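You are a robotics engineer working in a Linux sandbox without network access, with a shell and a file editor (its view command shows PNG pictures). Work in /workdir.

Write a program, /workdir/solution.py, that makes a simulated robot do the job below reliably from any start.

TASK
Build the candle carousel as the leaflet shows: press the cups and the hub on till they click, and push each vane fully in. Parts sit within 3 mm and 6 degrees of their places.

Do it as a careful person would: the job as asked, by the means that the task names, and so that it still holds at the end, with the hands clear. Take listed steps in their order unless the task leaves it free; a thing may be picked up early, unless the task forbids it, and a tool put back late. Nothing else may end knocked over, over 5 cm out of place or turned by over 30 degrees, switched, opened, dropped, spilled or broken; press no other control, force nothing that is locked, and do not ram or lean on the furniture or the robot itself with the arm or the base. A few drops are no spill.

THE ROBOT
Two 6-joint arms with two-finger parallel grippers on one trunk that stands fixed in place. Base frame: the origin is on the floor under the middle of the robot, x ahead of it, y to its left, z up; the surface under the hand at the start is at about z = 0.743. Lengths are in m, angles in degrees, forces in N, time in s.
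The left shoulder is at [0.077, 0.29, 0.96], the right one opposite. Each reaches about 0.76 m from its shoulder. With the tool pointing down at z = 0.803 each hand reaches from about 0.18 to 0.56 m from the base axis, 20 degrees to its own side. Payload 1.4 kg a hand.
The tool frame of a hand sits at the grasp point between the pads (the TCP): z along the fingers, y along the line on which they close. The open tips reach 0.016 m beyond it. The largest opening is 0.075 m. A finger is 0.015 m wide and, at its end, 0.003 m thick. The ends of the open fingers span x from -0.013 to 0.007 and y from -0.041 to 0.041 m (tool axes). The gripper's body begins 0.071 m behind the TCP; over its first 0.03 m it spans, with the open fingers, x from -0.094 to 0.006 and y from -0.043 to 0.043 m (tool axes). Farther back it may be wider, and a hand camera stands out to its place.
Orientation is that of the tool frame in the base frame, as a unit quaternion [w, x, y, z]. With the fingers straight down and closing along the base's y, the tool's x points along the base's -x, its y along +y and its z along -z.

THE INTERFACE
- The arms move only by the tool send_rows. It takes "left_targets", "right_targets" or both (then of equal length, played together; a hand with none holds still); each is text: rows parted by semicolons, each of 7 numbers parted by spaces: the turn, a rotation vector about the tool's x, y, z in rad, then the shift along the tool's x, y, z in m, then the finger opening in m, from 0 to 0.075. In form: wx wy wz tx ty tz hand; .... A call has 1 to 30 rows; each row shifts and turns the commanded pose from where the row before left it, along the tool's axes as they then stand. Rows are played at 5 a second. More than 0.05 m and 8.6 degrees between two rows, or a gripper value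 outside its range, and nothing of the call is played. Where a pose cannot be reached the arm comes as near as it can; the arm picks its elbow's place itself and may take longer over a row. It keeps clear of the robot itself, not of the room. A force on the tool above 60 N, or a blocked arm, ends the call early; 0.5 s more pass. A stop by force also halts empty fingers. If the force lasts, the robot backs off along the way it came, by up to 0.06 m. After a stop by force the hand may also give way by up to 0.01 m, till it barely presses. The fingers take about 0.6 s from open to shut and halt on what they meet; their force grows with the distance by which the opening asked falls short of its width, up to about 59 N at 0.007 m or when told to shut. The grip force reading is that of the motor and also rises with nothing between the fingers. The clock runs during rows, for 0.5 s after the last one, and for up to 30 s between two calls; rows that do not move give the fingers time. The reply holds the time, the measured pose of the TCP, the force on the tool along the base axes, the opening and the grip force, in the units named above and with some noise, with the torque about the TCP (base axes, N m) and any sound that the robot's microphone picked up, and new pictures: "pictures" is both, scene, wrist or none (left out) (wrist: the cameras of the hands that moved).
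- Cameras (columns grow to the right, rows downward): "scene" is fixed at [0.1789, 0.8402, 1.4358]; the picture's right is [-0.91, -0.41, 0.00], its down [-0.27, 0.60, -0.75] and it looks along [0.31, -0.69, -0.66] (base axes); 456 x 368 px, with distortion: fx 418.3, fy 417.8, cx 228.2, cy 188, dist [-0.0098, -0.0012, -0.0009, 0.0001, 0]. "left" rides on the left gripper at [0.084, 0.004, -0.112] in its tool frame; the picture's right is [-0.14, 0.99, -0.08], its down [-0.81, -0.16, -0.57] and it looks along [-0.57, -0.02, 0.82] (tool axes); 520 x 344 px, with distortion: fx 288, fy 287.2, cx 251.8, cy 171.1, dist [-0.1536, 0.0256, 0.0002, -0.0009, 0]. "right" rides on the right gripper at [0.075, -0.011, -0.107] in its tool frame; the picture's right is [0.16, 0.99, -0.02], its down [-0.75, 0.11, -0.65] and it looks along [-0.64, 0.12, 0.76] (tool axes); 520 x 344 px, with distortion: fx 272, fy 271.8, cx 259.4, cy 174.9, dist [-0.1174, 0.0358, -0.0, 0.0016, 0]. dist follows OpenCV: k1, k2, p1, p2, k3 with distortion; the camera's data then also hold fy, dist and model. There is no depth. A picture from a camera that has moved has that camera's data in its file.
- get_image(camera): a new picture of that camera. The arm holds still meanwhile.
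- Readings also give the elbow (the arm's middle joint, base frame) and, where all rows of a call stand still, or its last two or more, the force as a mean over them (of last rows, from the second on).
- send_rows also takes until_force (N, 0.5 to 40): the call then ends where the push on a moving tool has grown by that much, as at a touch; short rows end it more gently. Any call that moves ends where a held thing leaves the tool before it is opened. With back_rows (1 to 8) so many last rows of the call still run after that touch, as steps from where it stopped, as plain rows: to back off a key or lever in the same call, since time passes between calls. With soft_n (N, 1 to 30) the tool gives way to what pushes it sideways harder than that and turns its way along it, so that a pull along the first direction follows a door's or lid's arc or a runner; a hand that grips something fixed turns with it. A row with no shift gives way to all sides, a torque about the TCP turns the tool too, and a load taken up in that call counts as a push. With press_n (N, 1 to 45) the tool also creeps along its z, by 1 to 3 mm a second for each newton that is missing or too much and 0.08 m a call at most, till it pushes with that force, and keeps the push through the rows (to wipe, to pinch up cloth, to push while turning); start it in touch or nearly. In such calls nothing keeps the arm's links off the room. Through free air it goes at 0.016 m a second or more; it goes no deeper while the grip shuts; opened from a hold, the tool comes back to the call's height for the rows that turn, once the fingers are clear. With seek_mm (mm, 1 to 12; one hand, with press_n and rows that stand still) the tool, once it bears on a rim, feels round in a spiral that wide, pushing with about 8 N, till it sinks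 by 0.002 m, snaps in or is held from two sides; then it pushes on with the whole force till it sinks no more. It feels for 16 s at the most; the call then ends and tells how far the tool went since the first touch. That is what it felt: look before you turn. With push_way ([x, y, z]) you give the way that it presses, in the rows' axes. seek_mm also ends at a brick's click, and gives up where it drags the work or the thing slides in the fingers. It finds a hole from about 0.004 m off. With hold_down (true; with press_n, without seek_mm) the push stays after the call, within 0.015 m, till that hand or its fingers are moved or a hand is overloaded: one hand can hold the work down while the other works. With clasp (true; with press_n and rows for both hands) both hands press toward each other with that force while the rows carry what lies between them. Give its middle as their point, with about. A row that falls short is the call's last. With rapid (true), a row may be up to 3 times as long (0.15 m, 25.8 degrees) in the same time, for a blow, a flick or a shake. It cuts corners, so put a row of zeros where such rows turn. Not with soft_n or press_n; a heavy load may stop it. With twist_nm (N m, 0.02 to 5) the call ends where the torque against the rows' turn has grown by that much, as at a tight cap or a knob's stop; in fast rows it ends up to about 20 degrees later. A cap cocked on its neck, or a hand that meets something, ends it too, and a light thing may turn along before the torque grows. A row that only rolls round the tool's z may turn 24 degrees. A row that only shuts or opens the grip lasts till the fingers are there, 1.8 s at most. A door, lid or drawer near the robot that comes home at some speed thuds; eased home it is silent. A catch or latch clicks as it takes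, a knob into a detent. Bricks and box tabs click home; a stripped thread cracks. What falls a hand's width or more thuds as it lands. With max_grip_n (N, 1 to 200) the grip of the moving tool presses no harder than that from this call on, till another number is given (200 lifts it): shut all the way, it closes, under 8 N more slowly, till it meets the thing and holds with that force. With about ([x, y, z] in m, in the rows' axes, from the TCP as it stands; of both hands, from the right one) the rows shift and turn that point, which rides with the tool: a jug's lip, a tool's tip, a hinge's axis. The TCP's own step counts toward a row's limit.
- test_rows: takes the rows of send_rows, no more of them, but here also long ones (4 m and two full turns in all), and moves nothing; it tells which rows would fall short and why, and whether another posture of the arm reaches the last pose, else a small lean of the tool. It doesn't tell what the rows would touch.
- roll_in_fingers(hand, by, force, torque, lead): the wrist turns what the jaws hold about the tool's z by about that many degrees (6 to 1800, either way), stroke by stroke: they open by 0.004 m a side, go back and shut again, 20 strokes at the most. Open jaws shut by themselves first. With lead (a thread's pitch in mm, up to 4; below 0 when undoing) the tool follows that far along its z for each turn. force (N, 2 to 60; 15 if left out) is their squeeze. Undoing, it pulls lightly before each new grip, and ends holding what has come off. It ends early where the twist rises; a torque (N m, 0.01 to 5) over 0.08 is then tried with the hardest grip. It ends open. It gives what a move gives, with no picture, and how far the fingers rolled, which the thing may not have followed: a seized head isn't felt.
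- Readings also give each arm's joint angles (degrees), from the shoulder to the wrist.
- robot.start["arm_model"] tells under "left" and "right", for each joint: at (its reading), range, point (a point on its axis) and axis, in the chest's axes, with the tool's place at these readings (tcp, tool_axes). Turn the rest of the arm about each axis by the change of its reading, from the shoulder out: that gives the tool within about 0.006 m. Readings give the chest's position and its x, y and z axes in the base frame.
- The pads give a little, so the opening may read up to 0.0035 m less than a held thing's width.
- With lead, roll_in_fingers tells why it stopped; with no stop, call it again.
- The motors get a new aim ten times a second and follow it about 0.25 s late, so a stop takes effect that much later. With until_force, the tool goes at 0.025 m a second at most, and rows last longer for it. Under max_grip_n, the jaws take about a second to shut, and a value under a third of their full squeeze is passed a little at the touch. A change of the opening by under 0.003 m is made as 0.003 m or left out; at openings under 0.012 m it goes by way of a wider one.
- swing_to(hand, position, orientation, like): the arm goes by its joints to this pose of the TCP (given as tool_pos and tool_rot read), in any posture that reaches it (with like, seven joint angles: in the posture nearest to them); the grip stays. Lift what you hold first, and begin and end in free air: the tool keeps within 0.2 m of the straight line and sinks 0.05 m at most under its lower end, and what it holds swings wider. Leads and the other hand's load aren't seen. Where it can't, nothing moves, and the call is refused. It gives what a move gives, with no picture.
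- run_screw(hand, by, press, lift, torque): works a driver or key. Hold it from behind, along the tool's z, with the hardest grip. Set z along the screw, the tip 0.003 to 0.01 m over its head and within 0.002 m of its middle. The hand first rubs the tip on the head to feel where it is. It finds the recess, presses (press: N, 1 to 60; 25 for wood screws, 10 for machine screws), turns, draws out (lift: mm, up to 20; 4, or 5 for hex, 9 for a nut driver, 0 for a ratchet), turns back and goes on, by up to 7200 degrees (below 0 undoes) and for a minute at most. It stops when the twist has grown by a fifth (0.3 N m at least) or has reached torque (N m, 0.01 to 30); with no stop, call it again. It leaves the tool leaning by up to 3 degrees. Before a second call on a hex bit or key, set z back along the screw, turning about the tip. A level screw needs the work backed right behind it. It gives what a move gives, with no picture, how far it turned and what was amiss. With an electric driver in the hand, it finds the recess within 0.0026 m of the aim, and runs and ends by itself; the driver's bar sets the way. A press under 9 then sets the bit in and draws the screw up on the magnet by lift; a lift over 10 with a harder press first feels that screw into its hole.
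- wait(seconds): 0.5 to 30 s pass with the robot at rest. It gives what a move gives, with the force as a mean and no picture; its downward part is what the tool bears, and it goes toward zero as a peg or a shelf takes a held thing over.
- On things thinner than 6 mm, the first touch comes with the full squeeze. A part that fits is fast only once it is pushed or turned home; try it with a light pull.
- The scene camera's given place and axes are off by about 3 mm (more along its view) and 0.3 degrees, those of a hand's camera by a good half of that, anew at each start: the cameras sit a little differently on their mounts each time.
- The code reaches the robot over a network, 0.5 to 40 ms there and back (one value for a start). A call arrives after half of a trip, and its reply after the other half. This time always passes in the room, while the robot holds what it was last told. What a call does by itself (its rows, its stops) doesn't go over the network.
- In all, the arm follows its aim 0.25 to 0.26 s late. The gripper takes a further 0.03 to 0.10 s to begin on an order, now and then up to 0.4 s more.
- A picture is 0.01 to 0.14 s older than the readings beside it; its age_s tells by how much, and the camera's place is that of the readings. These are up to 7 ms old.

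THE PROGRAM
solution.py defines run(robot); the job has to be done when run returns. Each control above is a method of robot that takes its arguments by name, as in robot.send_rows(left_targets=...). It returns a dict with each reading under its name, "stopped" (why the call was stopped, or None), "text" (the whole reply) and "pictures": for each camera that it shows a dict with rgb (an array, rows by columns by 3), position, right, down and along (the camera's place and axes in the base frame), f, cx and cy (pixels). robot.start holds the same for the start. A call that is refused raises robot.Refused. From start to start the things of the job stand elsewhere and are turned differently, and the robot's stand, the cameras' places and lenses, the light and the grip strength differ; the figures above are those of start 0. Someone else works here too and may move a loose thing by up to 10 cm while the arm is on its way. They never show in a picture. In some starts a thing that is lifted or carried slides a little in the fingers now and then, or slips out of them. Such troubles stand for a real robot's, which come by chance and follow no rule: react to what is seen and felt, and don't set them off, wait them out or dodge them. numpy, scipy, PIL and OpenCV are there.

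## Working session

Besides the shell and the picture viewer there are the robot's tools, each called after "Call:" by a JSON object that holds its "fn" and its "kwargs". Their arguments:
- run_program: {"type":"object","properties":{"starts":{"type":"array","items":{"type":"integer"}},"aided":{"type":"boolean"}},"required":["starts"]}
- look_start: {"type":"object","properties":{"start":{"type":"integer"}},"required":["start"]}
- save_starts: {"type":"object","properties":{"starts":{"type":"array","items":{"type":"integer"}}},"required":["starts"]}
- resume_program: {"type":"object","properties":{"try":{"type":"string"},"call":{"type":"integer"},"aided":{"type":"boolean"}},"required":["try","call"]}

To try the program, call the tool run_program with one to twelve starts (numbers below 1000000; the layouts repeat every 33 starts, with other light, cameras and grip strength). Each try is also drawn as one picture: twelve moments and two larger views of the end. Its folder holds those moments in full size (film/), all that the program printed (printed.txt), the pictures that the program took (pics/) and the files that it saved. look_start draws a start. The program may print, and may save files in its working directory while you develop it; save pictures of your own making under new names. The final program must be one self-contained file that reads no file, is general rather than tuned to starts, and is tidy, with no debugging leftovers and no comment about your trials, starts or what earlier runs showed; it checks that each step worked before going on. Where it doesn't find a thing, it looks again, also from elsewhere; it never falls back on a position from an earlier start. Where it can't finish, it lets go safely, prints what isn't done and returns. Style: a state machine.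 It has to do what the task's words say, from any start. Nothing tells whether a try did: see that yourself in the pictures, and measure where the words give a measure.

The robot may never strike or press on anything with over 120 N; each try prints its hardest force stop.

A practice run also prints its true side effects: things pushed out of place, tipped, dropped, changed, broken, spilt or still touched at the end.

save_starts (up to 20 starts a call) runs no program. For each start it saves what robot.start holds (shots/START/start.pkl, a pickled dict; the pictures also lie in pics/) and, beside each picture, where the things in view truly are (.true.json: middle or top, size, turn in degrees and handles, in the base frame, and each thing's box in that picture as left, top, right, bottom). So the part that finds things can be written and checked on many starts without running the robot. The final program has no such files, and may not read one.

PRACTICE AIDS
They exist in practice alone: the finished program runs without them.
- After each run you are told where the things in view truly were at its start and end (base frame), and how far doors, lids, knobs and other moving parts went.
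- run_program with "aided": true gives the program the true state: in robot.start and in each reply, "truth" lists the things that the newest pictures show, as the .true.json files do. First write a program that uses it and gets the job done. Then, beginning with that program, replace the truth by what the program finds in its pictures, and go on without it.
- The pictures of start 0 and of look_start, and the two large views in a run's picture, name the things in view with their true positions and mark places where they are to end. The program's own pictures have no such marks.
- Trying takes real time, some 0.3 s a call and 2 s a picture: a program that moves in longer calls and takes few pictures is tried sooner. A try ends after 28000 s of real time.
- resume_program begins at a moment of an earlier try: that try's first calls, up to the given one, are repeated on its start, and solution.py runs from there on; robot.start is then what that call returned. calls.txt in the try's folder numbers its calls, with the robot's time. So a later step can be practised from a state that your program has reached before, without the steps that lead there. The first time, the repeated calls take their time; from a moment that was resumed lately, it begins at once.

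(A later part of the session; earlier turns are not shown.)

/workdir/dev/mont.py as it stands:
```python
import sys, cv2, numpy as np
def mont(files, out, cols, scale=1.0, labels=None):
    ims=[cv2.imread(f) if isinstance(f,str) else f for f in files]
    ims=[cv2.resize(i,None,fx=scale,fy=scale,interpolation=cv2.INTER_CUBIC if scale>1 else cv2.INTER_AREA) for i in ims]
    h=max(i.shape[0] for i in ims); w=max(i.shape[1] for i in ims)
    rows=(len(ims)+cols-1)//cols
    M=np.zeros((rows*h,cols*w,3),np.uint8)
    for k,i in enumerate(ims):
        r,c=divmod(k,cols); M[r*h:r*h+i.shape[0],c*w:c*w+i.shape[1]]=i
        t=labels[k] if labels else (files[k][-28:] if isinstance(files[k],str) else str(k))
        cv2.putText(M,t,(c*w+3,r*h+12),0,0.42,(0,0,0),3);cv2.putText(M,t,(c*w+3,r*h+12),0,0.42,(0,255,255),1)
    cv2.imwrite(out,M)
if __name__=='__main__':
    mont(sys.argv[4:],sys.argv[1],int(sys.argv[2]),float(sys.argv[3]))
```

```bash
cd /workdir && cat src/f_find.py dev/hook.py dev/x.py dev/e9.py dev/e15.py dev/d1.py
```

```text
# ---------------------------------------------------------------------------
# Finding parts: pictures are laid onto levels above the table, where only
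# the colours and edges that truly lie at that height agree between them.
# ---------------------------------------------------------------------------

CELL = 2 * MM
RAIL_HEIGHT = 14 * MM


class Overview:
    def __init__(self, views, low=(0.14, -0.66), high=(0.86, 0.74)):
        self.views, self.low = views, np.array(low)
        self.coarse = np.ceil((np.array(high) - low) / (4 * CELL)).astype(int)
        self.levels = {}

    def level(self, height):
        """Edges (their direction doubled, as complex numbers), redness and greenness at a height."""
        if height not in self.levels:
            cells = (np.moveaxis(np.indices(self.coarse), 0, -1) * 4 + 1.5) * CELL + self.low
            points = np.dstack([cells, np.full(self.coarse, height)])
            sums, total = 0, 0.3
            for view in self.views:
                near = np.minimum(0.4 / length(points - view.eye), 1) ** 3 * unit(view.eye - points)[..., 2]
                sight = cv2.resize(np.dstack([view.project(points), near]).astype(np.float32), None, fx=4, fy=4)
                colour = sample(view.colour, sight[..., :2])
                weight = sight[..., 2] * (sample(view.free, sight[..., :2]) > 7)
                down, across = np.gradient(colour, axis=(0, 1))
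                edges = ((down + 1j * across) ** 2).sum(2)
                sums = sums + weight * np.array([edges / (abs(edges) + 60), np.clip(redness(colour) / 0.15 - 2.2, 0, 1),
                                                 np.clip(greenness(colour) / 0.1 - 0.5, 0, 1)])
                total = total + weight
            self.levels[height] = sums / total
        edges, red, green = self.levels[height]
        return edges, red.real, green.real

    def outline_votes(self, corners, height, blur=0.6):
        """How well a flat outline lies on edges, for each place of its origin."""
        half = int(length(corners).max() / CELL + 3 * blur) + 2
        kernel = np.zeros((2 * half + 1,) * 2, complex)
        for a, b in zip(corners, np.roll(corners, -1, 0)):
            cells = np.round(half - np.linspace(a, b, 100)[:, :2] / CELL).astype(int)
            np.add.at(kernel, tuple(cells.T), -np.exp(-2j * heading(b - a)) * length(b - a))
        kernel = ndimage.gaussian_filter(kernel / abs(kernel).sum(), blur)
        return signal.fftconvolve(self.level(height)[0], kernel, "same").real

    def guesses(self, kind, floor, scale):
        """Poses in which a part of this kind may stand at this height, the likeliest first."""
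        def circle(radius, height, blur=0.6):
            return self.outline_votes(turned((radius, 0)) * MM * scale, floor + height * MM * scale, blur)

        def colour(channel, *heights):
            votes = [ndimage.gaussian_filter(self.level(floor + height * MM * scale)[channel], 2.5) for height in heights]
            return np.min(votes, 0)

        yaws = None
        if kind == "vane":
            outline = np.array([(x, y, 0) for x, y in (TAB + BLADE)[::2] + (TAB + BLADE)[::-2]]) * MM * scale
            turns = np.arange(0, 360, 5) * DEG
            votes = np.array([self.outline_votes(carry(turn(EZ, a), outline), floor + 4 * MM, 0.9) for a in turns], np.float32)
            votes, yaws, floor = votes.max(0), turns[votes.argmax(0)], floor + 2 * MM
        else:
            votes = {"foot": lambda: np.max([circle(radius, 14, 1.5) for radius in range(102, 124, 3)], 0),
                     "cup": lambda: (circle(18, 14) + circle(10, 28)) / 2,
                     "spindle": lambda: circle(62, 8),
                     "candle": lambda: colour(1, 14, 28, 42),
                     "fir": lambda: colour(2, 28, 42),
                     "hub": lambda: colour(1, 42) - 0.5 * colour(1, 8)}[kind]()
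        peaks = np.argwhere((votes == ndimage.maximum_filter(votes, 15)) & (votes > 0.08))
        return [pose([*(self.low + peak * CELL), floor], EZ * (0 if yaws is None else yaws[tuple(peak)]))
                for peak in peaks[np.argsort(-votes[tuple(peaks.T)])]]


def find_turn(part, views, others=()):
    """Turn the foot, spindle or hub about its axis so that its studs, pegs or faces lie as the pictures show."""
    if part.kind == "hub":
        tries = [Part("hub", part.pose @ turn(EZ, a * DEG), part.scale) for a in (0, 15, 30, -15)]
        scores = [fit({hub: freedoms((2, 2, 1), (0, 0, 5))}, views, others)[0] for hub in tries]
        part.pose = tries[np.argmax(scores)].pose
    elif part.kind in ("foot", "spindle"):
        pins = (STUDS if part.kind == "foot" else PEGS) + (0, 0, 4)
        turns = np.arange(-180 / len(pins), 180 / len(pins)) * DEG
        points = part.point([carry(turn(EZ, a), pins * MM) for a in turns]).reshape(-1, 3)
        votes = np.zeros(len(turns))
        for view in views:
            pixels = view.project(points)
            seen = sample(view.free, pixels) > 5
            for other in others:
                seen &= ~other.hides(points, view.eye)
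            brass = np.where(seen, yellowness(sample(view.colour, pixels)), 1.0).reshape(len(turns), -1).T.ravel()
            brass = ndimage.white_tophat(brass, 15 if part.kind == "foot" else 25, mode="wrap")
            votes += (np.minimum(brass, 0.2).reshape(len(pins), -1).T * seen.reshape(len(turns), -1)).sum(1)
        part.pose = part.pose @ turn(EZ, turns[ndimage.gaussian_filter1d(votes, 1.5, mode="wrap").argmax()])


def nearest_views(views, place, count=7):
    seeing = [view for view in views if sample(view.free, view.project(place + ring([0, 2, 4], 0.01))).max() > 8]
    return sorted(seeing, key=lambda view: length(view.eye - place))[:count]


def overlap(part, others):
    tree = cKDTree(part.skin()[::5, :2])
    return any((tree.query(other.skin()[::9, :2], distance_upper_bound=3 * MM)[0] < 1).mean() > 0.3
               or (cKDTree(other.skin()[::3, :2]).query(part.middle()[:2])[0] < 4 * MM) for other in others)


def find_standing(kind, count, overview, floor, scale, known):
    """Up to count parts of a kind that stand at this height, apart from the known things."""
    found = []
    doubt = freedoms((6, 6, 7), growth=0.04) if scale is None else freedoms((2, 2, 1.5), (0, 0, 2 * (kind == "vane")))
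    guesses = (Part(kind, at, scale or 1.0) for at in overview.guesses(kind, floor, scale or 1.0))
    for part in itertools.islice((part for part in guesses if not overlap(part, known)), count + 4):
        views = nearest_views(overview.views, part.middle())
        if kind != "hub":
            fit({part: doubt}, views, known)
        find_turn(part, views, known)
        found.append((fit({part: freedoms((1, 1, 1), (0, 0, 2), 0.01 * (scale is None))}, views, known)[0], part))
    chosen = []
    for score, part in sorted(found, key=lambda pair: -pair[0]):
        part.score = score
        if score > 0.45 and len(chosen) < count and not overlap(part, chosen):
            chosen.append(part)
    find_standing.found = found
    return chosen


import pickle, time
np.set_printoptions(precision=2, suppress=True, linewidth=200)
OUT = open('dev.txt', 'w')
def say(*a): print(*a, file=OUT, flush=True)
VIEWS = []
def pack(v):
    d = dict(v.__dict__); [d.pop(k, None) for k in ('colour', 'free', 'calibration')]; d['side'] = v.calibration.side; return d
_look = Arm.look
def look(self, *a, **k):
    v = _look(self, *a, **k); v.number = len(VIEWS); VIEWS.append(pack(v)); return v
Arm.look = look
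_call = Arm._call
KNOWN = set()
def call(self, name, **a):
    r = _call(self, name, **a); self.reply = r
    odd = {k: v for k, v in r.items() if k not in self.robot.start and 'mean' not in k and 'allow' not in k and k not in ('truth', 'stops so far')}
    if odd: say('   !!', r['time_s'], odd)
    return r
Arm._call = call
def save(arms, **k): pickle.dump(dict(views=VIEWS, cals={a.side: a.calibration.values for a in arms}, **k), open('dev.pkl', 'wb'))
def setup(robot):
    import os
    s = int(os.getcwd().split('start')[-1]); S = pickle.load(open(f'/workdir/tmp/scene{s}.pkl', 'rb')); B = Bench(robot)
    for A in B.arms: A.calibration.adopt(S['cals'][A.side])
    B.parts = [Part(*p) for p in S['parts']]; B.table = B.parts[0].place[2]; B.scale = B.parts[0].scale; B.s = s
    for A in B.arms: B.rest(A)
    return B
GRIP = dict(cup=16.5, candle=26, spindle=130, fir=10, hub=30.5, foot=30)
def grasp_of(A, part, at, yaw, pitch):
    return hand_pose(at + EZ * (GRIP[part.kind] * part.scale + 2 * np.cos(pitch) + 4 * np.sin(pitch)) * MM, A.bearing(at) + yaw, pitch) @ pose((-0.003, 0, -0.014))
def plan(B, part, seat, base, pitches=(25, 15, 35, 45, 52), arms=None):
    best = []
    for A in arms or B.arms:
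        S = B.space(A, [], alone=True).load(0.045)
        for p in pitches:
            res = []
            for at in (part.place, seat):
                c = []
                for y in range(-90, 91, 15):
                    G = grasp_of(A, part, at, y * DEG, p * DEG); c.append((min(S.gap(G, nudged(G, EZ * (0.045 if part.kind == "hub" else 0.09)), G @ pose((0, 0, -0.05)), enough=0.006), 0.006) * 1000 - abs(y) / 60, y))
                res.append(max(c))
            best.append((res[0][0] + res[1][0] - abs(p - pitches[0]) / 30, A.side, p, res[0][1], res[1][1]))
    b = max(best); return b[0], B.arms[b[1] == 'right'], b[2] * DEG, b[3] * DEG, b[4] * DEG
def inhand(B, A):
    v = A.look(); h0 = A.hold; s = fit({A.held: freedoms((2, 1, 2), (1, 3, 1), axes=A.tool[:3, :3])}, [v], slack=0)
    A.hold = inverse(A.tool) @ A.held.pose; say('  inhand', v.number, np.array(s), A.hold[:3, 3] * 1000, rotvec_of(A.hold @ inverse(h0)) / DEG)
def pick(B, A, part, G, opening=0.045, lift=0.07):
    A.opening = opening
    B.move(A, B.viewpoint(A, part.middle()[None] + EZ * .04 - EX * .02, (), 0.25, 50 * DEG)); v0 = A.look(); B.move(A, G() @ pose((0, 0, -0.05))); v1 = A.look()
    s = fit({part: freedoms((4, 4, 2), (0, 0, 2))}, [v0, v1], B.parts); say('pick', part.kind, v0.number, np.array(s), part.place * 1000)
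    if s[0] < 0.4: raise Setback('gone')
    A.settle(G()); v2 = A.look(); s = fit({part: freedoms((2, 2, 2), (0, 0, 1))}, [v0, v1, v2], B.parts); say('  at', np.array(s), part.place * 1000, 'err', (A.tool - G())[:3, 3] * 1000)
    A.fingers(0); A.held, A.hold = part, inverse(A.tool) @ part.pose; say('  width', A.width, A.hold[:3, 3] * 1000)
    if lift: A.glide(nudged(A.tool, (0, 0, lift))); inhand(B, A)
def place(B, A, seat, base, yaw, rise, offset, forces):
    part = A.held; wig = 0
    def goal(up, off=(0, 0, 0)):
        T = inverse(A.hold); T = turn(EZ, A.bearing(seat()) + yaw - heading(T[:3, 2] - T[:3, 0])) @ T
        return nudged(T, seat() + EZ * up + off)
    B.move(A, goal(rise + 0.03)); A.settle(goal(rise + 0.008)); vs = [A.look()]
    B.move(A.other, B.viewpoint(A.other, seat() + EZ * (rise + 0.004) + ring(range(6), 0.01), [vs[0].eye]))
    for i in range(2):
        vs = [A.look(), A.other.look()]
        s = fit({part: freedoms((1, 1, 1), (1, 1, 1)), base: freedoms((2, 2, 1), (0, 0, 2))}, vs, B.parts + B.arms, slack=1.5 * MM); A.hold = inverse(A.tool) @ part.pose
        say('  hover', vs[0].number, np.array(s), (part.place - seat()) * 1000, 'tilt', part.pose[:2, 2] / DEG)
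        A.settle(goal(rise + 0.004, np.array(offset) * MM), 0.7 * MM)
    st = lambda tag: say('   ', tag, ((part.place - seat()) * 1000).round(1), 'F', A.force.round(1), true(A, part, base))
    st('over')
    for up in np.arange(rise + 0.002, -0.001, -0.002):
        A.glide(goal(up, np.array(offset) * MM))
        if (part.place - seat())[2] > up + 0.003: break
    A.stay(2); st('down to %.0f' % (up * 1000)); A.sounds = ''; G = A.tool; P = part.pose
    for f in forces:
        if f == 'loosen':
            A.drive([A.angles] * 2); A.drive([A.angles] * 2); A.fingers(A.width + 0.005); A.glide(nudged(A.tool, -EZ * 0.002)); G = A.tool; P = part.pose; st('loose'); continue
        if f == 'poke':
            A.drive([A.angles] * 2); A.drive([A.angles] * 2); A.held = None; A.fingers(A.width + 0.008); A.glide(nudged(A.tool, EZ * 0.025)); A.fingers(0); st('free')
            G = hand_pose(seat() + EZ * 0.022, heading(A.tool[:3, 2] - A.tool[:3, 0]), 15 * DEG) @ pose((0.001, 0, -0.016)); A.settle(nudged(G, EZ * 0.016)); A.glide(G, 0.003); G = A.tool; P = part.pose
            A.held, A.hold = part, inverse(A.tool) @ part.pose; continue
        if f == 'wiggle': wig = 0.3; continue
        for k in range(20):
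            z = (part.place - seat())[2] + 0.00025 * f
            a = A.calibration.motor_angles(A.calibration.posture(nudged(G, EZ * (max(z, 0) - P[2, 3] + seat()[2])))[0], A.play)
            A.drive([a + A.bend(-EZ * f, part.place)] * 3)
            if wig and not A.sounds: A.drive(a + A.bend(-EZ * f, part.place) + np.r_[ring(np.arange(10) * 0.8, wig), [[0, 0, 0]] * 2] @ link_frames(A.side, A.posture)[np.arange(6), :3, JOINT_AXES].T / STIFFNESS)
            if (part.place - seat())[2] + 0.00025 * f > z - 0.002 or A.sounds: break
        st('f %d (%d)' % (f, k))
        if A.sounds: break
    A.drive([A.angles] * 2); A.drive([A.angles] * 2); st('relax'); part.pose = pose(seat(), EZ * heading(part.pose[:, 0]))
    A.held = None; A.fingers(A.width + 0.016); A.glide(A.tool @ pose((0, 0, -0.05))); v = A.look()
    s = fit({part: freedoms((2, 2, 3), (2, 2, 2)), base: freedoms((2, 2, 1), (0, 0, 1))}, [v, A.other.look()], B.parts + B.arms, slack=1.5 * MM); st('free %s %d' % (np.array(s), v.number))
    part.seat = base; B.rest(A.other); B.rest(A)
def mount(B, kind, base, local, rise, offset, forces, pitches=(25, 15, 35, 45, 52)):
    seat = lambda: base.point(np.array(local) * MM)
    (m, A, pitch, y0, y1), part = max(((plan(B, p, seat(), base, pitches), p) for p in B.all(kind) if not p.seat), key=lambda x: x[0][0])
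    say('mount', kind, A.side, '%.1f' % m, pitch / DEG, y0 / DEG, y1 / DEG, 'offset', offset)
    if m < -100: return None
    try: pick(B, A, part, lambda: grasp_of(A, part, part.place, y0, pitch))
    except Setback as e:
        if str(e) != 'gone': raise
        refind(B, A, part); return mount(B, kind, base, local, rise, offset, forces, pitches)
    place(B, A, seat, base, y1, rise * MM * B.scale, offset, forces)
    return part

def true(A, *parts):
    T = A.robot.get_image(camera=A.side).get('truth', []); out = ''
    for part in parts:
        c = [t for t in T if t['name'].endswith(part.kind)]
        if c: t = min(c, key=lambda t: length(part.middle() - t['centre'])); out += ' | %s %s t%s y%s' % (part.kind, (np.array(t['centre'][:2] + t['foot_top_z']) * 1000).round().astype(int), t['tilt'], t['yaw'])
    return out

def refind(B, A, part):
    vs = []; A.opening = WIDE_OPEN; B.parts.remove(part)
    for i in range(3): B.move(A, B.viewpoint(A, part.middle()[None], [v.eye for v in vs], 0.3, 60 * DEG)); vs.append(A.look())
    c = part.middle()[:2]; f = find_standing(part.kind, 1, Overview(vs, c - 0.2, c + 0.2), B.table + RAIL_HEIGHT * (part.kind == 'vane'), B.scale, B.parts)
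    say('refind', vs[0].number, [(p.score, p.place) for p in f]); B.parts += f; B.rest(A)
def drag_foot(B):
    foot = B.parts[0]; tree = cKDTree(np.concatenate([p.skin()[::5, :2] for p in B.parts[1:]])); best = []
    for x in np.arange(0.3, 0.7, 0.01):
        for y in np.arange(-0.2, 0.2, 0.01):
            if tree.query(np.linspace(foot.place[:2], (x, y), 20)[3:])[0].min() > 0.112 * B.scale + 0.012:
                r = [length((x, y) - shoulder(s)[:2]) for s in SIDES]; best.append((min(r) + max(r), x, y, r))
    _, x, y, r = min(best); A = B.arms[int(foot.place[1] + y < 0)]; say('drag to', x, y, r)
    G = lambda at: next(g for g in (grasp_of(A, foot, at, 0, p * DEG) for p in (35, 45, 52)) if A.reaches([g, g @ pose((0, 0, -0.05))]).all())
    pick(B, A, foot, lambda: G(foot.place), lift=0)
    T = A.tool; goal = nudged(T, (x - foot.place[0], y - foot.place[1], 0), EZ * (A.bearing(np.array((x, y, 0))) - A.bearing(foot.place)))
    A.glide(goal, 0.008); say(A.force); A.settle(goal); A.relax(); say(foot.place, true(A, foot)); A.held = None; A.fingers(0.03); A.glide(A.tool @ pose((0, 0, -0.06)))
    foot.pose = pose((*foot.place[:2], B.table), EZ * heading(foot.pose[:, 0])); B.rest(A); vs = []
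    for A in B.arms: A.opening = WIDE_OPEN; B.move(A, B.viewpoint(A, foot.place[None] + EZ * 0.1, (), 0.2, 45 * DEG)); vs.append(A.look()); B.rest(A)
    fit({foot: freedoms((3, 3, 1))}, vs, B.parts); find_turn(foot, vs, B.parts[1:]); say(fit({foot: freedoms((1, 1, 1), (0, 0, 2))}, vs, B.parts), foot.place)
def resume(robot, run):
    S = pickle.load(open(f'/workdir/runs/{run}/dev.pkl', 'rb')); robot.start['pictures'] = {s: robot.get_image(camera=s)['pictures'][s] for s in SIDES}; B = Bench(robot)
    for A in B.arms: A.calibration.adopt(S['cals'][A.side])
    B.parts = [Part(*p) for p in S['parts']]; B.table = B.parts[0].place[2]; B.scale = B.parts[0].scale
    return B
def vane_grasp(v, x, lean, slant=0, depth=9):
    return v.pose @ pose(EX * x * MM * v.scale) @ turn(EX, slant) @ hand_pose((0, 0, 0), np.pi, lean) @ pose((0, 0, -depth * MM))
def slot_pose(hub, i):
    T = SLOTS[i].copy(); T[:3, 3] *= MM * hub.scale; return hub.pose @ T
SURVEY = np.array([(-35, 5, 5, 70, -5, -10), (-45, 25, -5, 65, 10, 20), (-50, 30, -20, 76, 35, -70), (-35, 5, 20, 65, 20, -70),
                   (-30, -15, 20, 70, 25, -70), (0, -20, 30, 70, -35, -75), (0, 5, 0, 70, -10, 10), (-5, 0, 20, 75, 30, 35),
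                   (10, -20, 15, 75, 0, 55), (25, -20, 30, 65, -20, 75), (50, 10, 0, 70, -35, 50), (40, 0, 5, 76, -25, -15),
                   (30, -10, 45, 20, 10, -45)]) * DEG
def run(robot):
    arms = []; arms += [Arm(robot, s, arms) for s in SIDES]; L, R = arms
    def go(A, q):
        g = SIDES[A.side]; A.follow(Space(A, 0.83, np.zeros((1, 3)), A.other.posture).route(A.posture, q * (g, 1, 1, 1, g, g)))
    try:
        go(R, np.array([20, -15, 15, 65, 0, 0]) * DEG)
        for A in arms:
            for q in SURVEY[::int(SIDES[A.side])]: go(A, q); A.look()
    finally: save(arms)
def run(robot):
    B = resume(robot, '025_start3'); L, R = B.arms; hub = B.all('hub')[0]; sp = B.all('spindle')[0]
    try:
        v = min(B.all('vane'), key=lambda v: length(v.middle() - shoulder('left')))
        G = lambda: vane_grasp(v, 50, 20 * DEG); say(L.calibration.posture(G())[0] / DEG, B.space(L).load(0.042).gap(G()))
        pick(B, L, v, G, 0.042)
        goal = lambda i, d: slot_pose(hub, i) @ pose(EX * d * MM) @ inverse(L.hold)
        say([(round(B.space(L).gap(goal(i, 30), goal(i, 10)), 3), round(L.calibration.posture(goal(i, -22))[1] / DEG)) for i in range(6)])
        i = min(range(6), key=lambda i: abs(wrap(heading(-slot_pose(hub, i)[:, 0]) - L.bearing(hub.place) - 10 * DEG))); say(i, L.calibration.posture(goal(i, 0))[0] / DEG)
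        B.move(L, goal(i, 30)); L.settle(goal(i, 10)); v0 = L.look()
        B.move(R, B.viewpoint(R, slot_pose(hub, i)[:3, 3] + slot_pose(hub, i)[:3, 0] * 0.006 + ring(range(6), 0.004), [v0.eye]))
        def st(tag):
            D = inverse(slot_pose(hub, i)) @ v.pose; say('  ', tag, (D[:3, 3] * 1000).round(1), (rotvec_of(D) / DEG).round(1), 'F', (L.force @ slot_pose(hub, i)[:3, :3]).round(1), true(R, v, sp))
        for k in range(3):
            vs = [L.look(), R.look()]
            s = fit({v: freedoms((1, 1, 1), (2, 2, 2)), hub: freedoms((2, 2, 2), (0, 0, 2))}, vs, B.parts + B.arms, slack=1.5 * MM); L.hold = inverse(L.tool) @ v.pose
            st('hover %d %s' % (vs[0].number, np.array(s))); L.settle(goal(i, 4), 0.7 * MM)
        for d in range(2, -34, -2):
            L.glide(goal(i, d)); L.stay(2); st(d)
            if d in (-10, -20, -32): say(L.look().number, R.look().number)
        L.drive([L.angles] * 2); st('relax'); L.glide(goal(i, (inverse(slot_pose(hub, i)) @ v.pose)[0, 3] * 1000 + 3)); st('back')
        L.held = None; L.fingers(0.045); st('open'); L.glide(L.tool @ pose((0, 0, -0.03))); vs = [L.look(), R.look()]
        fit({v: freedoms((4, 4, 2), (2, 2, 2)), hub: freedoms((2, 2, 2), (0, 0, 2))}, vs, B.parts + B.arms, slack=1.5 * MM); st('free')
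    except Setback as e: say(e)
    finally: save(B.arms, parts=[(p.kind, p.pose, p.scale) for p in B.parts])
from lib import *
import os
N={'foot':'foot','spindle':'spindle','fir':'fir','candle':'red candle','vane':'vane','cup':'cup'}
for run in sys.argv[1:]:
    s=int(run.split('start')[1]); V,D=load(run); V=[V[i] for i in range(26)]; t=time.time()
    for c in D['calibrations'].values(): c.adopt(c.USUAL)
    for v in V: v.locate()
    marks,e=calibrate(V,list(D['calibrations'].values())); t1=time.time()
    print(run,'misfit %.2f'%e,len(marks),*[c.values[0]/DEG for c in D['calibrations'].values()])
    O=Overview(V); parts=find_standing('foot',1,O,0.743,None,[]); foot=parts[0]; T=truth(s%33)
    print('  foot %.2f k %.3f true %.3f'%(foot.score,foot.scale,T[0]['size'][0]/.224),['%.2f'%x for x,_ in find_standing.found])
    for kind,n in (('spindle',1),('candle',4),('fir',3),('hub',1),('vane',6),('cup',4)):
        parts+=find_standing(kind,n,O,foot.place[2]+RAIL_HEIGHT*(kind=='vane'),foot.scale,parts); print('  ',kind,' '.join('%.2f'%x for x,_ in find_standing.found),end=';')
    E=[]
    for t_ in T:
        c=[(p.point((.05,0,-.002)) if p.kind=='vane' else p.place)-[*t_['centre'][:2],t_['foot_top_z'][0]] for p in parts if N.get(p.kind,'#') in t_['name']]
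        E.append(min(c,key=length)*1000 if c else [99]*3)
    E=np.array(E); print('\n   err mean',E.mean(0),'max dev',abs(E-E.mean(0)).max(0),'yaw foot %.1f spindle %.1f'%(wrap(heading(foot.pose[:,0])/DEG-T[0]['yaw']-45,90),wrap(heading(parts[1].pose[:,0])/DEG-T[1]['yaw']-30,120)),len(parts),'%.1fs %.1fs'%(t1-t,time.time()-t1))
    pickle.dump(dict(parts=[(p.kind,p.pose,p.scale) for p in parts],marks=marks,cals={k:c.values for k,c in D['calibrations'].items()}),open(f'/workdir/tmp/scene{s}.pkl','wb'))
```

```bash
cd /workdir && cat dev/lib.py dev/sv.py dev/shape.py dev/e19.py dev/lay.py; ls runs | tr '\n' ' '; du -sh runs
```

```text
import glob, pickle, sys, time, json
for f in sorted(glob.glob('/workdir/src/*.py')): exec(compile(open(f).read(), f, 'exec'))
from mont import mont
np.set_printoptions(precision=2, suppress=True, linewidth=200)
class FakeArm: pass
def read_tool(r, side):
    q = r[side + '_tool_rot']; return pose(r[side + '_tool_pos'], Rotation.from_quat(q[1:] + q[:1]).as_rotvec())
def old_views(run, cals, tags=('cal',)):
    V = []; prev = {s: np.zeros(6) for s in SIDES}
    for tag, side, cp, cR, r in pickle.load(open(f'/workdir/runs/{run}/log.pkl', 'rb')):
        if side is None or side + '_tool_pos' not in r: continue
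        a = FakeArm(); a.read_tool = read_tool(r, side); a.angles = posture_for(side, a.read_tool)[0]; a.play = np.clip((a.angles - prev[side]) / 0.005, -1, 1); prev[side] = a.angles
        if tag in tags and r['pictures']:
            a.width = r[side + '_gripper_width']; a.calibration = cals[side]
            v = View(r['pictures'][side], a); v.truth = r.get('truth'); v.side = side; V.append(v)
    return V
def truth(s): return json.load(open(f'/workdir/shots/{s}/pics/000_scene.true.json'))['things']
def plane_image(v, origin, right, up, x0, x1, y0, y1, res, grid=None):
    X, Y = np.meshgrid(np.arange(x0, x1, res), np.arange(y1, y0, -res))
    uv = v.project(origin + X[..., None] * right + Y[..., None] * up).astype(np.float32)
    im = cv2.remap(v.rgb, uv, None, cv2.INTER_CUBIC)[..., ::-1].copy()
    if grid:
        for x in np.arange(np.ceil(x0 / grid), x1 / grid):
            for y in np.arange(np.ceil(y0 / grid), y1 / grid):
                cv2.circle(im, (int(round((x * grid - x0) / res)), int(round((y1 - y * grid) / res))), 2 if x == 0 or y == 0 else 1, (255, 255, 0) if (x % 2 == 0 and y % 2 == 0) else (255, 0, 0), -1)
    return im
def overlay(v, parts, others=(), crop=None, zoom=3, size=None):
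    im = cv2.resize(v.rgb[..., ::-1], None, fx=zoom, fy=zoom, interpolation=cv2.INTER_CUBIC); allp = []
    for p in parts:
        px = outline_of(p, v, [*parts, *others])[1]; allp.append(px)
        for q in (px + 0.5) * zoom - 0.5: cv2.circle(im, tuple(np.round(q * 16).astype(int)), 14, (255, 255, 0), -1, cv2.LINE_AA, 4)
    if crop and len(allp[0]):
        a = np.maximum(allp[0].min(0) - crop, 0).astype(int) * zoom; b = (allp[0].max(0) + crop).astype(int) * zoom; im = im[a[1]:b[1], a[0]:b[0]]
    if size: s = min(size[0] / im.shape[1], size[1] / im.shape[0]); im = cv2.resize(im, None, fx=s, fy=s, interpolation=cv2.INTER_AREA if s < 1 else cv2.INTER_CUBIC)
    return im[::-1, ::-1].copy()
def load_cals(s):
    cal = pickle.load(open('/workdir/tmp/cal2.pkl', 'rb')); cals = {k: Calibration(k) for k in SIDES}
    for k in SIDES: cals[k].adopt(cal[s][k])
    return cals
def load(run):
    D = pickle.load(open(f'/workdir/runs/{run}/dev.pkl', 'rb')); cals = {k: Calibration(k) for k in SIDES}
    for k in SIDES: cals[k].adopt(D['cals'][k])
    class Lazy(dict):
        def __len__(s): return len(D['views'])
        def __missing__(s, i):
            v = View.__new__(View); v.__dict__.update(D['views'][i]); v.calibration = cals[v.side]
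            v.colour = np.sqrt(cv2.GaussianBlur(v.rgb.astype(np.float32) ** 2, (0, 0), 0.7)); v.locate(); v.free = v._beside_hand(); s[i] = v; return v
    D['calibrations'] = cals
    return Lazy(), D
class FakeRobot:
    class Refused(Exception): pass
    def __init__(self, s):
        self.start = pickle.load(open(f'/workdir/shots/{s}/start.pkl', 'rb')); self.T = {k: read_tool(self.start, k) for k in SIDES}; self.w = {k: .075 for k in SIDES}; self.rows = 0
    def reply(self):
        r = dict(self.start)
        for k, T in self.T.items():
            x, y, z, w = Rotation.from_matrix(T[:3, :3]).as_quat(); r[k + '_tool_pos'] = list(T[:3, 3]); r[k + '_tool_rot'] = [w, x, y, z]; r[k + '_gripper_width'] = self.w[k]
        return r
    def swing_to(self, **k): return self.reply()
    def send_rows(self, **a):
        for k in SIDES:
            for row in a.get(k + '_targets', '').split(';'):
                if row: v = np.array(row.split(), float); self.T[k] = self.T[k] @ pose(v[3:6], v[:3]); self.w[k] = v[6]; self.rows += 1
        return self.reply()
def fake_bench(s):
    S = pickle.load(open(f'/workdir/tmp/scene{s}.pkl', 'rb')); B = Bench(FakeRobot(s))
    for A in B.arms: A.calibration.adopt(S['cals'][A.side])
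    B.parts = [Part(*p) for p in S['parts']]; B.table = B.parts[0].place[2]; B.scale = B.parts[0].scale
    for A in B.arms: B.rest(A)
    return B
import sys,pickle,cv2,numpy as np
from mont import mont
# sv.py run cols zoom crop(w,h or 0) views...
D=pickle.load(open(f'/workdir/runs/{sys.argv[1]}/dev.pkl','rb')); ims=[]
for i in sys.argv[5:]:
    im=D['views'][int(i)]['rgb'][::-1,::-1,::-1]
    if sys.argv[4]!='0':
        w,h=map(int,sys.argv[4].split(',')); im=im[max(0,min(344-h,235-h//2)):235+h//2,260-w//2:260+w//2]
    ims.append(im.copy())
mont(ims,'/workdir/tmp/a.png',int(sys.argv[2]),float(sys.argv[3]),sys.argv[5:])
from lib import *
import lib
def T_(*profile, at=(0,0,0), n=48): return np.concatenate([ring(np.arange(n)*2*np.pi/n,r,h) for r,h in profile])+at
MODELS=dict(
 cup=(dict(r0=11,r1=11.8,H=28,rb=9.4,hb=26.9,rd=18,hd=13.2), lambda r0,r1,H,rb,hb,rd,hd:[Piece(T_((r0,0),(r0,12))),Piece(T_((r1,12),(r1,H))),Piece(T_((r0,11.2),(rd,hd-.4),(rd,hd)),None,0.0),Piece(T_((rd,hd)),facing=EZ),Piece(T_((r1,H)),None,.5,facing=EZ),Piece(T_((rb,H),at=(0,0,0)),darkness,.3,facing=EZ)]),
 candle=(dict(r0=8.5,r=9,h1=58,rt=4,H=68), lambda r0,r,h1,rt,H:[Piece(T_((r0,0),(r,1),(r,h1),(rt,H)),redness)]),
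 fir=(dict(r0=9,h0=12,r1=14.5,h1=21,r2=9,h2=31,r3=12,r4=6,h3=44,r5=8.2,r6=1.2,H=62), lambda r0,h0,r1,h1,r2,h2,r3,r4,h3,r5,r6,H:[Piece(T_((r0,0),(r0,h0)),None,0.5),Piece(T_((r1,h0),(r1,h1),(r2,h2)),greenness),Piece(T_((r3,h2),(r4,h3)),greenness),Piece(T_((r5,h3),(r6,H)),greenness)]),
 foot=(dict(h0=14,r1=108,H=18,rw=11,hw=23,rn=3,hn=74,R=90,rs=2.8,hs=7), lambda h0,r1,H,rw,hw,rn,hn,R,rs,hs:[Piece(T_((112,0),(112,h0),(r1,H),n=96),darkness),Piece(T_((rw,H),(rw,hw)),yellowness,2.),Piece(T_((rn,hw),(rn,hn-1),(rn-1,hn)))]+[Piece(T_((rs,0),(rs,hs-1),(rs-.7,hs),at=s),yellowness,2.) for s in ring(np.arange(4)*90*DEG,R,H)]),
 spindle=(dict(R=62,h=8,r=9,hs=190,rp=4,H=205,RP=42,rg=2.2,hg=9), lambda R,h,r,hs,rp,H,RP,rg,hg:[Piece(T_((R,0),(R,h),n=80),None,.5),Piece(T_((R,h),n=80),facing=EZ),Piece(T_((r,h),(r,hs))),Piece(T_((rp,hs),(rp,H-1),(rp-1,H)))]+[Piece(T_((rg,0),(rg,hg-1),(rg-.7,hg),at=s),yellowness,2.) for s in ring(np.arange(3)*120*DEG,RP,h)]),
 hub=(dict(a=36,H=28,rk=11,h1=44,r2=8,h2=51,h3=54,zs=14,w=8,t=2,sl=35), lambda a,H,rk,h1,r2,h2,h3,zs,w,t,sl:[Piece(slab(HEXAGON*a/36,0,H),None,.5),Piece(slab(HEXAGON*a/36,H),facing=EZ),Piece(T_((rk,H),(rk,h1),(r2,h2),(3,h3)),redness)]+[Piece(carry(s,slab([(0,-w),(0,w)],-t,t)),darkness,2.,s[:3,0]) for s in [turn(EZ,b)@pose((a,0,zs),EX*sl*DEG) for b in np.arange(6)*60*DEG]]),
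)
kind=sys.argv[1]; P,make=MODELS[kind]; names=list(P); x=np.array(list(P.values()),float); x0=x.copy(); sets=[]
for s in (1,2,3):
    V,D=load(f'021_start{s}'); parts=[Part(a,b,truth(s)[0]['size'][0]/.224) for a,b,c in D['parts']]
    sets+=[(parts[i],[V[j] for j in ids],parts) for i,ids in D['sets'] if parts[i].kind==kind]
for it in range(5):
    base=make(*x); alts=[make(*(x+0.2*np.eye(len(x))[i])) for i in range(len(x))]; N=np.eye(len(x))*0.3; g=0.3*(x0-x); sc=[]
    for part,views,parts in sets:
        SHAPES[kind]=base; sc+=fit({part:freedoms((2,2,2) if it==0 else (.5,.5,.5),(0,0,1))},views,parts); rows=[];res=[];W=[]
        for j,v in enumerate(views):
            SHAPES[kind]=base; pts,px,nr,num=outline_of(part,v,parts)
            if not len(pts): continue
            pr=edge_profiles(part,v,px,nr,num,4); st=np.arange(-8,9)/2; pk=pr*(pr>=ndimage.maximum_filter1d(pr,3,axis=1)); b=(pk**2*np.exp(-.5*(st/1.8)**2))[:,1:-1].argmax(1)+1; r=np.arange(len(b))
            e=st[b]+np.clip(.25*(pr[r,b+1]-pr[r,b-1])/np.maximum(2*pr[r,b]-pr[r,b+1]-pr[r,b-1],1e-6),-.25,.25); J=np.zeros((len(b),len(x)+3+3*len(views)))
            for n in set(num):
                m=num==n; c0=part.point(base[n].corners); d=length(pts[m][:,None]-c0[None]); a=d.argmin(1); ab=c0[None]-c0[a][:,None]; ap=(pts[m]-c0[a])[:,None]
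                t=np.clip((ab*ap).sum(2)/((ab*ab).sum(2)+1e-15),0,1); o=length(ap-t[...,None]*ab).argmin(1); t=t[np.arange(len(o)),o][:,None]
                for i,alt in enumerate(alts): c=part.point(alt[n].corners); J[m,i]=((v.project(c[a]*(1-t)+c[o]*t)-px[m])*nr[m]).sum(1)/0.2
            pull=((v.project(pts[:,None]+np.eye(3)*1e-5)-px[:,None])*nr[:,None]).sum(2)/1e-2
            J[:,len(x):len(x)+3]=pull*10; J[:,len(x)+3+3*j:len(x)+6+3*j]=pull*0.7; rows.append(J); res.append(e); W.append(np.clip(2.5*pk[r,b]-.3,0,1)*np.array([p.weight for p in base])[num])
        J,e,w=map(np.concatenate,(rows,res,W)); Q=J[:,len(x):]; u=w
        for _ in range(4): z=np.linalg.solve(Q.T*u@Q+np.eye(Q.shape[1]),Q.T*u@e); u=w/(1+((e-Q@z)/1.2)**2)
        A=J[:,:len(x)]; K=A.T*u@Q@np.linalg.inv(Q.T*u@Q+np.eye(Q.shape[1])); N+=A.T*u@A-K@(Q.T*u@A); g+=A.T*u@e-K@(Q.T*u@e)
    x=x+np.linalg.solve(N,g)
print(kind,' '.join('%s=%.1f'%t for t in zip(names,x)),np.array(sc))
SHAPES[kind]=make(*x); ims=[]
for part,views,parts in sets[::2 if kind=='cup' else 1][:int(sys.argv[2])]:
    for v in views:
        p=copy.copy(part); fit({p:freedoms((1,1,0),axes=v.camera[:3,:3])},[v],[],0); ims.append(overlay(v,[p],crop=8,zoom=2 if kind in('foot','spindle') else 5,size=(330,330)))
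if ims: mont(ims,f'../tmp/{kind}.png',5,1)
def run(robot):
    B = setup(robot); foot = B.parts[0]; A = B.arms[1]; A.fingers(0)
    def test(*Ts):
        rows = []; P = A.aim
        for T in Ts: D = inverse(P) @ T; rows.append(' '.join('%.4f' % x for x in np.r_[rotvec_of(D), D[:3, 3], 0])); P = T
        return robot.test_rows(right_targets='; '.join(rows))
    for y in (0, -0.15, -0.3, -0.45):
        for z in (0.85, 0.76, 0.68, 0.6, 0.52):
            p0, p1 = np.array((0.33, y, z)), np.array((0.08, y, z))
            r = test(hand_pose(p0, 0, 0), hand_pose(p1, 0, 0)); say(y, z, r['text'].replace('\n', ' / ')[:260])
    P = foot.point((0, 0, 0.018)) + unit((foot.place - shoulder('right')) * (1, 1, 0)) * 0.06
    G = hand_pose(P, A.bearing(P), 30 * DEG) @ pose((-0.005, 0, -0.016))
    for fs in ((38, 44, 38), (38, 44, 44, 38), (38, 44, 44, 44, 38), (38, 45, 52, 45, 38), (38, 45, 52, 59, 66)):
        B.move(A, nudged(G, EZ * 0.03)); A.glide(G, 0.004)
        try:
            a = A.calibration.motor_angles(A.calibration.posture(G)[0], A.play); A.drive([a + A.bend(-EZ * f, P) for f in (5, 10, 15, 20, 25, 30, 30)])
            A.drive([a + A.bend(-EZ * f, P) for f in fs + (30,)]); say(fs, 'ok', A.force)
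        except Setback as e: say(fs, e, A.force, A.reply['text'][:0])
        A.relax(); A.glide(nudged(G, EZ * 0.04))
    A.glide(G, 0.004); a = A.calibration.motor_angles(A.calibration.posture(G)[0], A.play); A.drive([a + A.bend(-EZ * f, P) for f in (5, 10, 15, 20, 25, 30, 30)])
    way = A.aim[:3, :3].T @ unit(tool_at('right', a + A.bend(-EZ * 45, P))[:3, 3] - A.aim[:3, 3])
    try: A.stay(20, press_n=45, push_way=way.tolist()); say('press', A.force, A.reply['text'][:300])
    except Setback as e: say(e, A.force)
    A.relax(); A.glide(nudged(G, EZ * 0.04))
import json, glob, numpy as np, collections, cv2, pickle
allt=collections.defaultdict(list)
M=np.full((900,1800,3),255,np.uint8)
col={'carousel foot':(50,50,120),'carousel spindle':(100,160,220),'little fir':(0,150,0),'red candle':(0,0,255),'fan vane':(150,150,150),'candle cup':(0,200,220)}
for s in range(33):
    T={}
    for c in ('scene','left','right'):
        for t in json.load(open(f'shots/{s}/pics/000_{c}.true.json'))['things']:
            T[(t['name'],tuple(t['centre']))]=t
    cnt=collections.Counter(k[0] for k in T)
    d=pickle.load(open(f'shots/{s}/start.pkl','rb'))
    f=[t for t in T.values() if t['name']=='carousel foot']
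    print(s,dict(cnt), f[0]['centre'] if f else None, f[0]['size'] if f else None, f[0]['yaw'] if f else None, f[0]['foot_top_z'] if f else None)
    for k,t in T.items():
        allt[k[0]].append(t)
        x,y,_=t['centre']; cv2.circle(M,(int(900-y*1000),int(900-x*1000)),4,col.get(k[0],(255,0,255)),-1)
for n,l in allt.items():
    c=np.array([t['centre'] for t in l]); s=np.array([t['size'] for t in l])
    print(n,len(l),c.min(0),c.max(0),s.min(0),s.max(0),set(t['tilt'] for t in l), set(k for t in l for k in t))
for y in np.arange(-0.8,0.9,0.1): cv2.line(M,(int(900-y*1000),0),(int(900-y*1000),900),(220,220,220))
for x in np.arange(0,0.9,0.1): cv2.line(M,(0,int(900-x*1000)),(1800,int(900-x*1000)),(220,220,220))
for y in (.3,-.3): cv2.circle(M,(int(900-y*1000),int(900-60)),8,(0,0,0),-1)
cv2.imwrite('tmp/a.png',M)
002_start1 004_start0 005_start0 006_start0 007_start0 007_start4 007_start7 008_start7 009_start4 010_start0 011_start0 012_start0 012_start1 012_start2 012_start3 012_start5 012_start6 012_start8 012_start9 014_start8 015_start9 016_start9 017_start9 018_start9 019_start9 020_start1 020_start2 020_start3 021_start1 021_start2 021_start3 022_start9 023_start1 023_start9 024_start9 025_start0 025_start1 025_start3 026_start3 027_start3 028_start3 029_start3 030_start3 031_start3 032_start0 032_start1 032_start2 032_start3 032_start9 033_start9 1.3G	runs
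```

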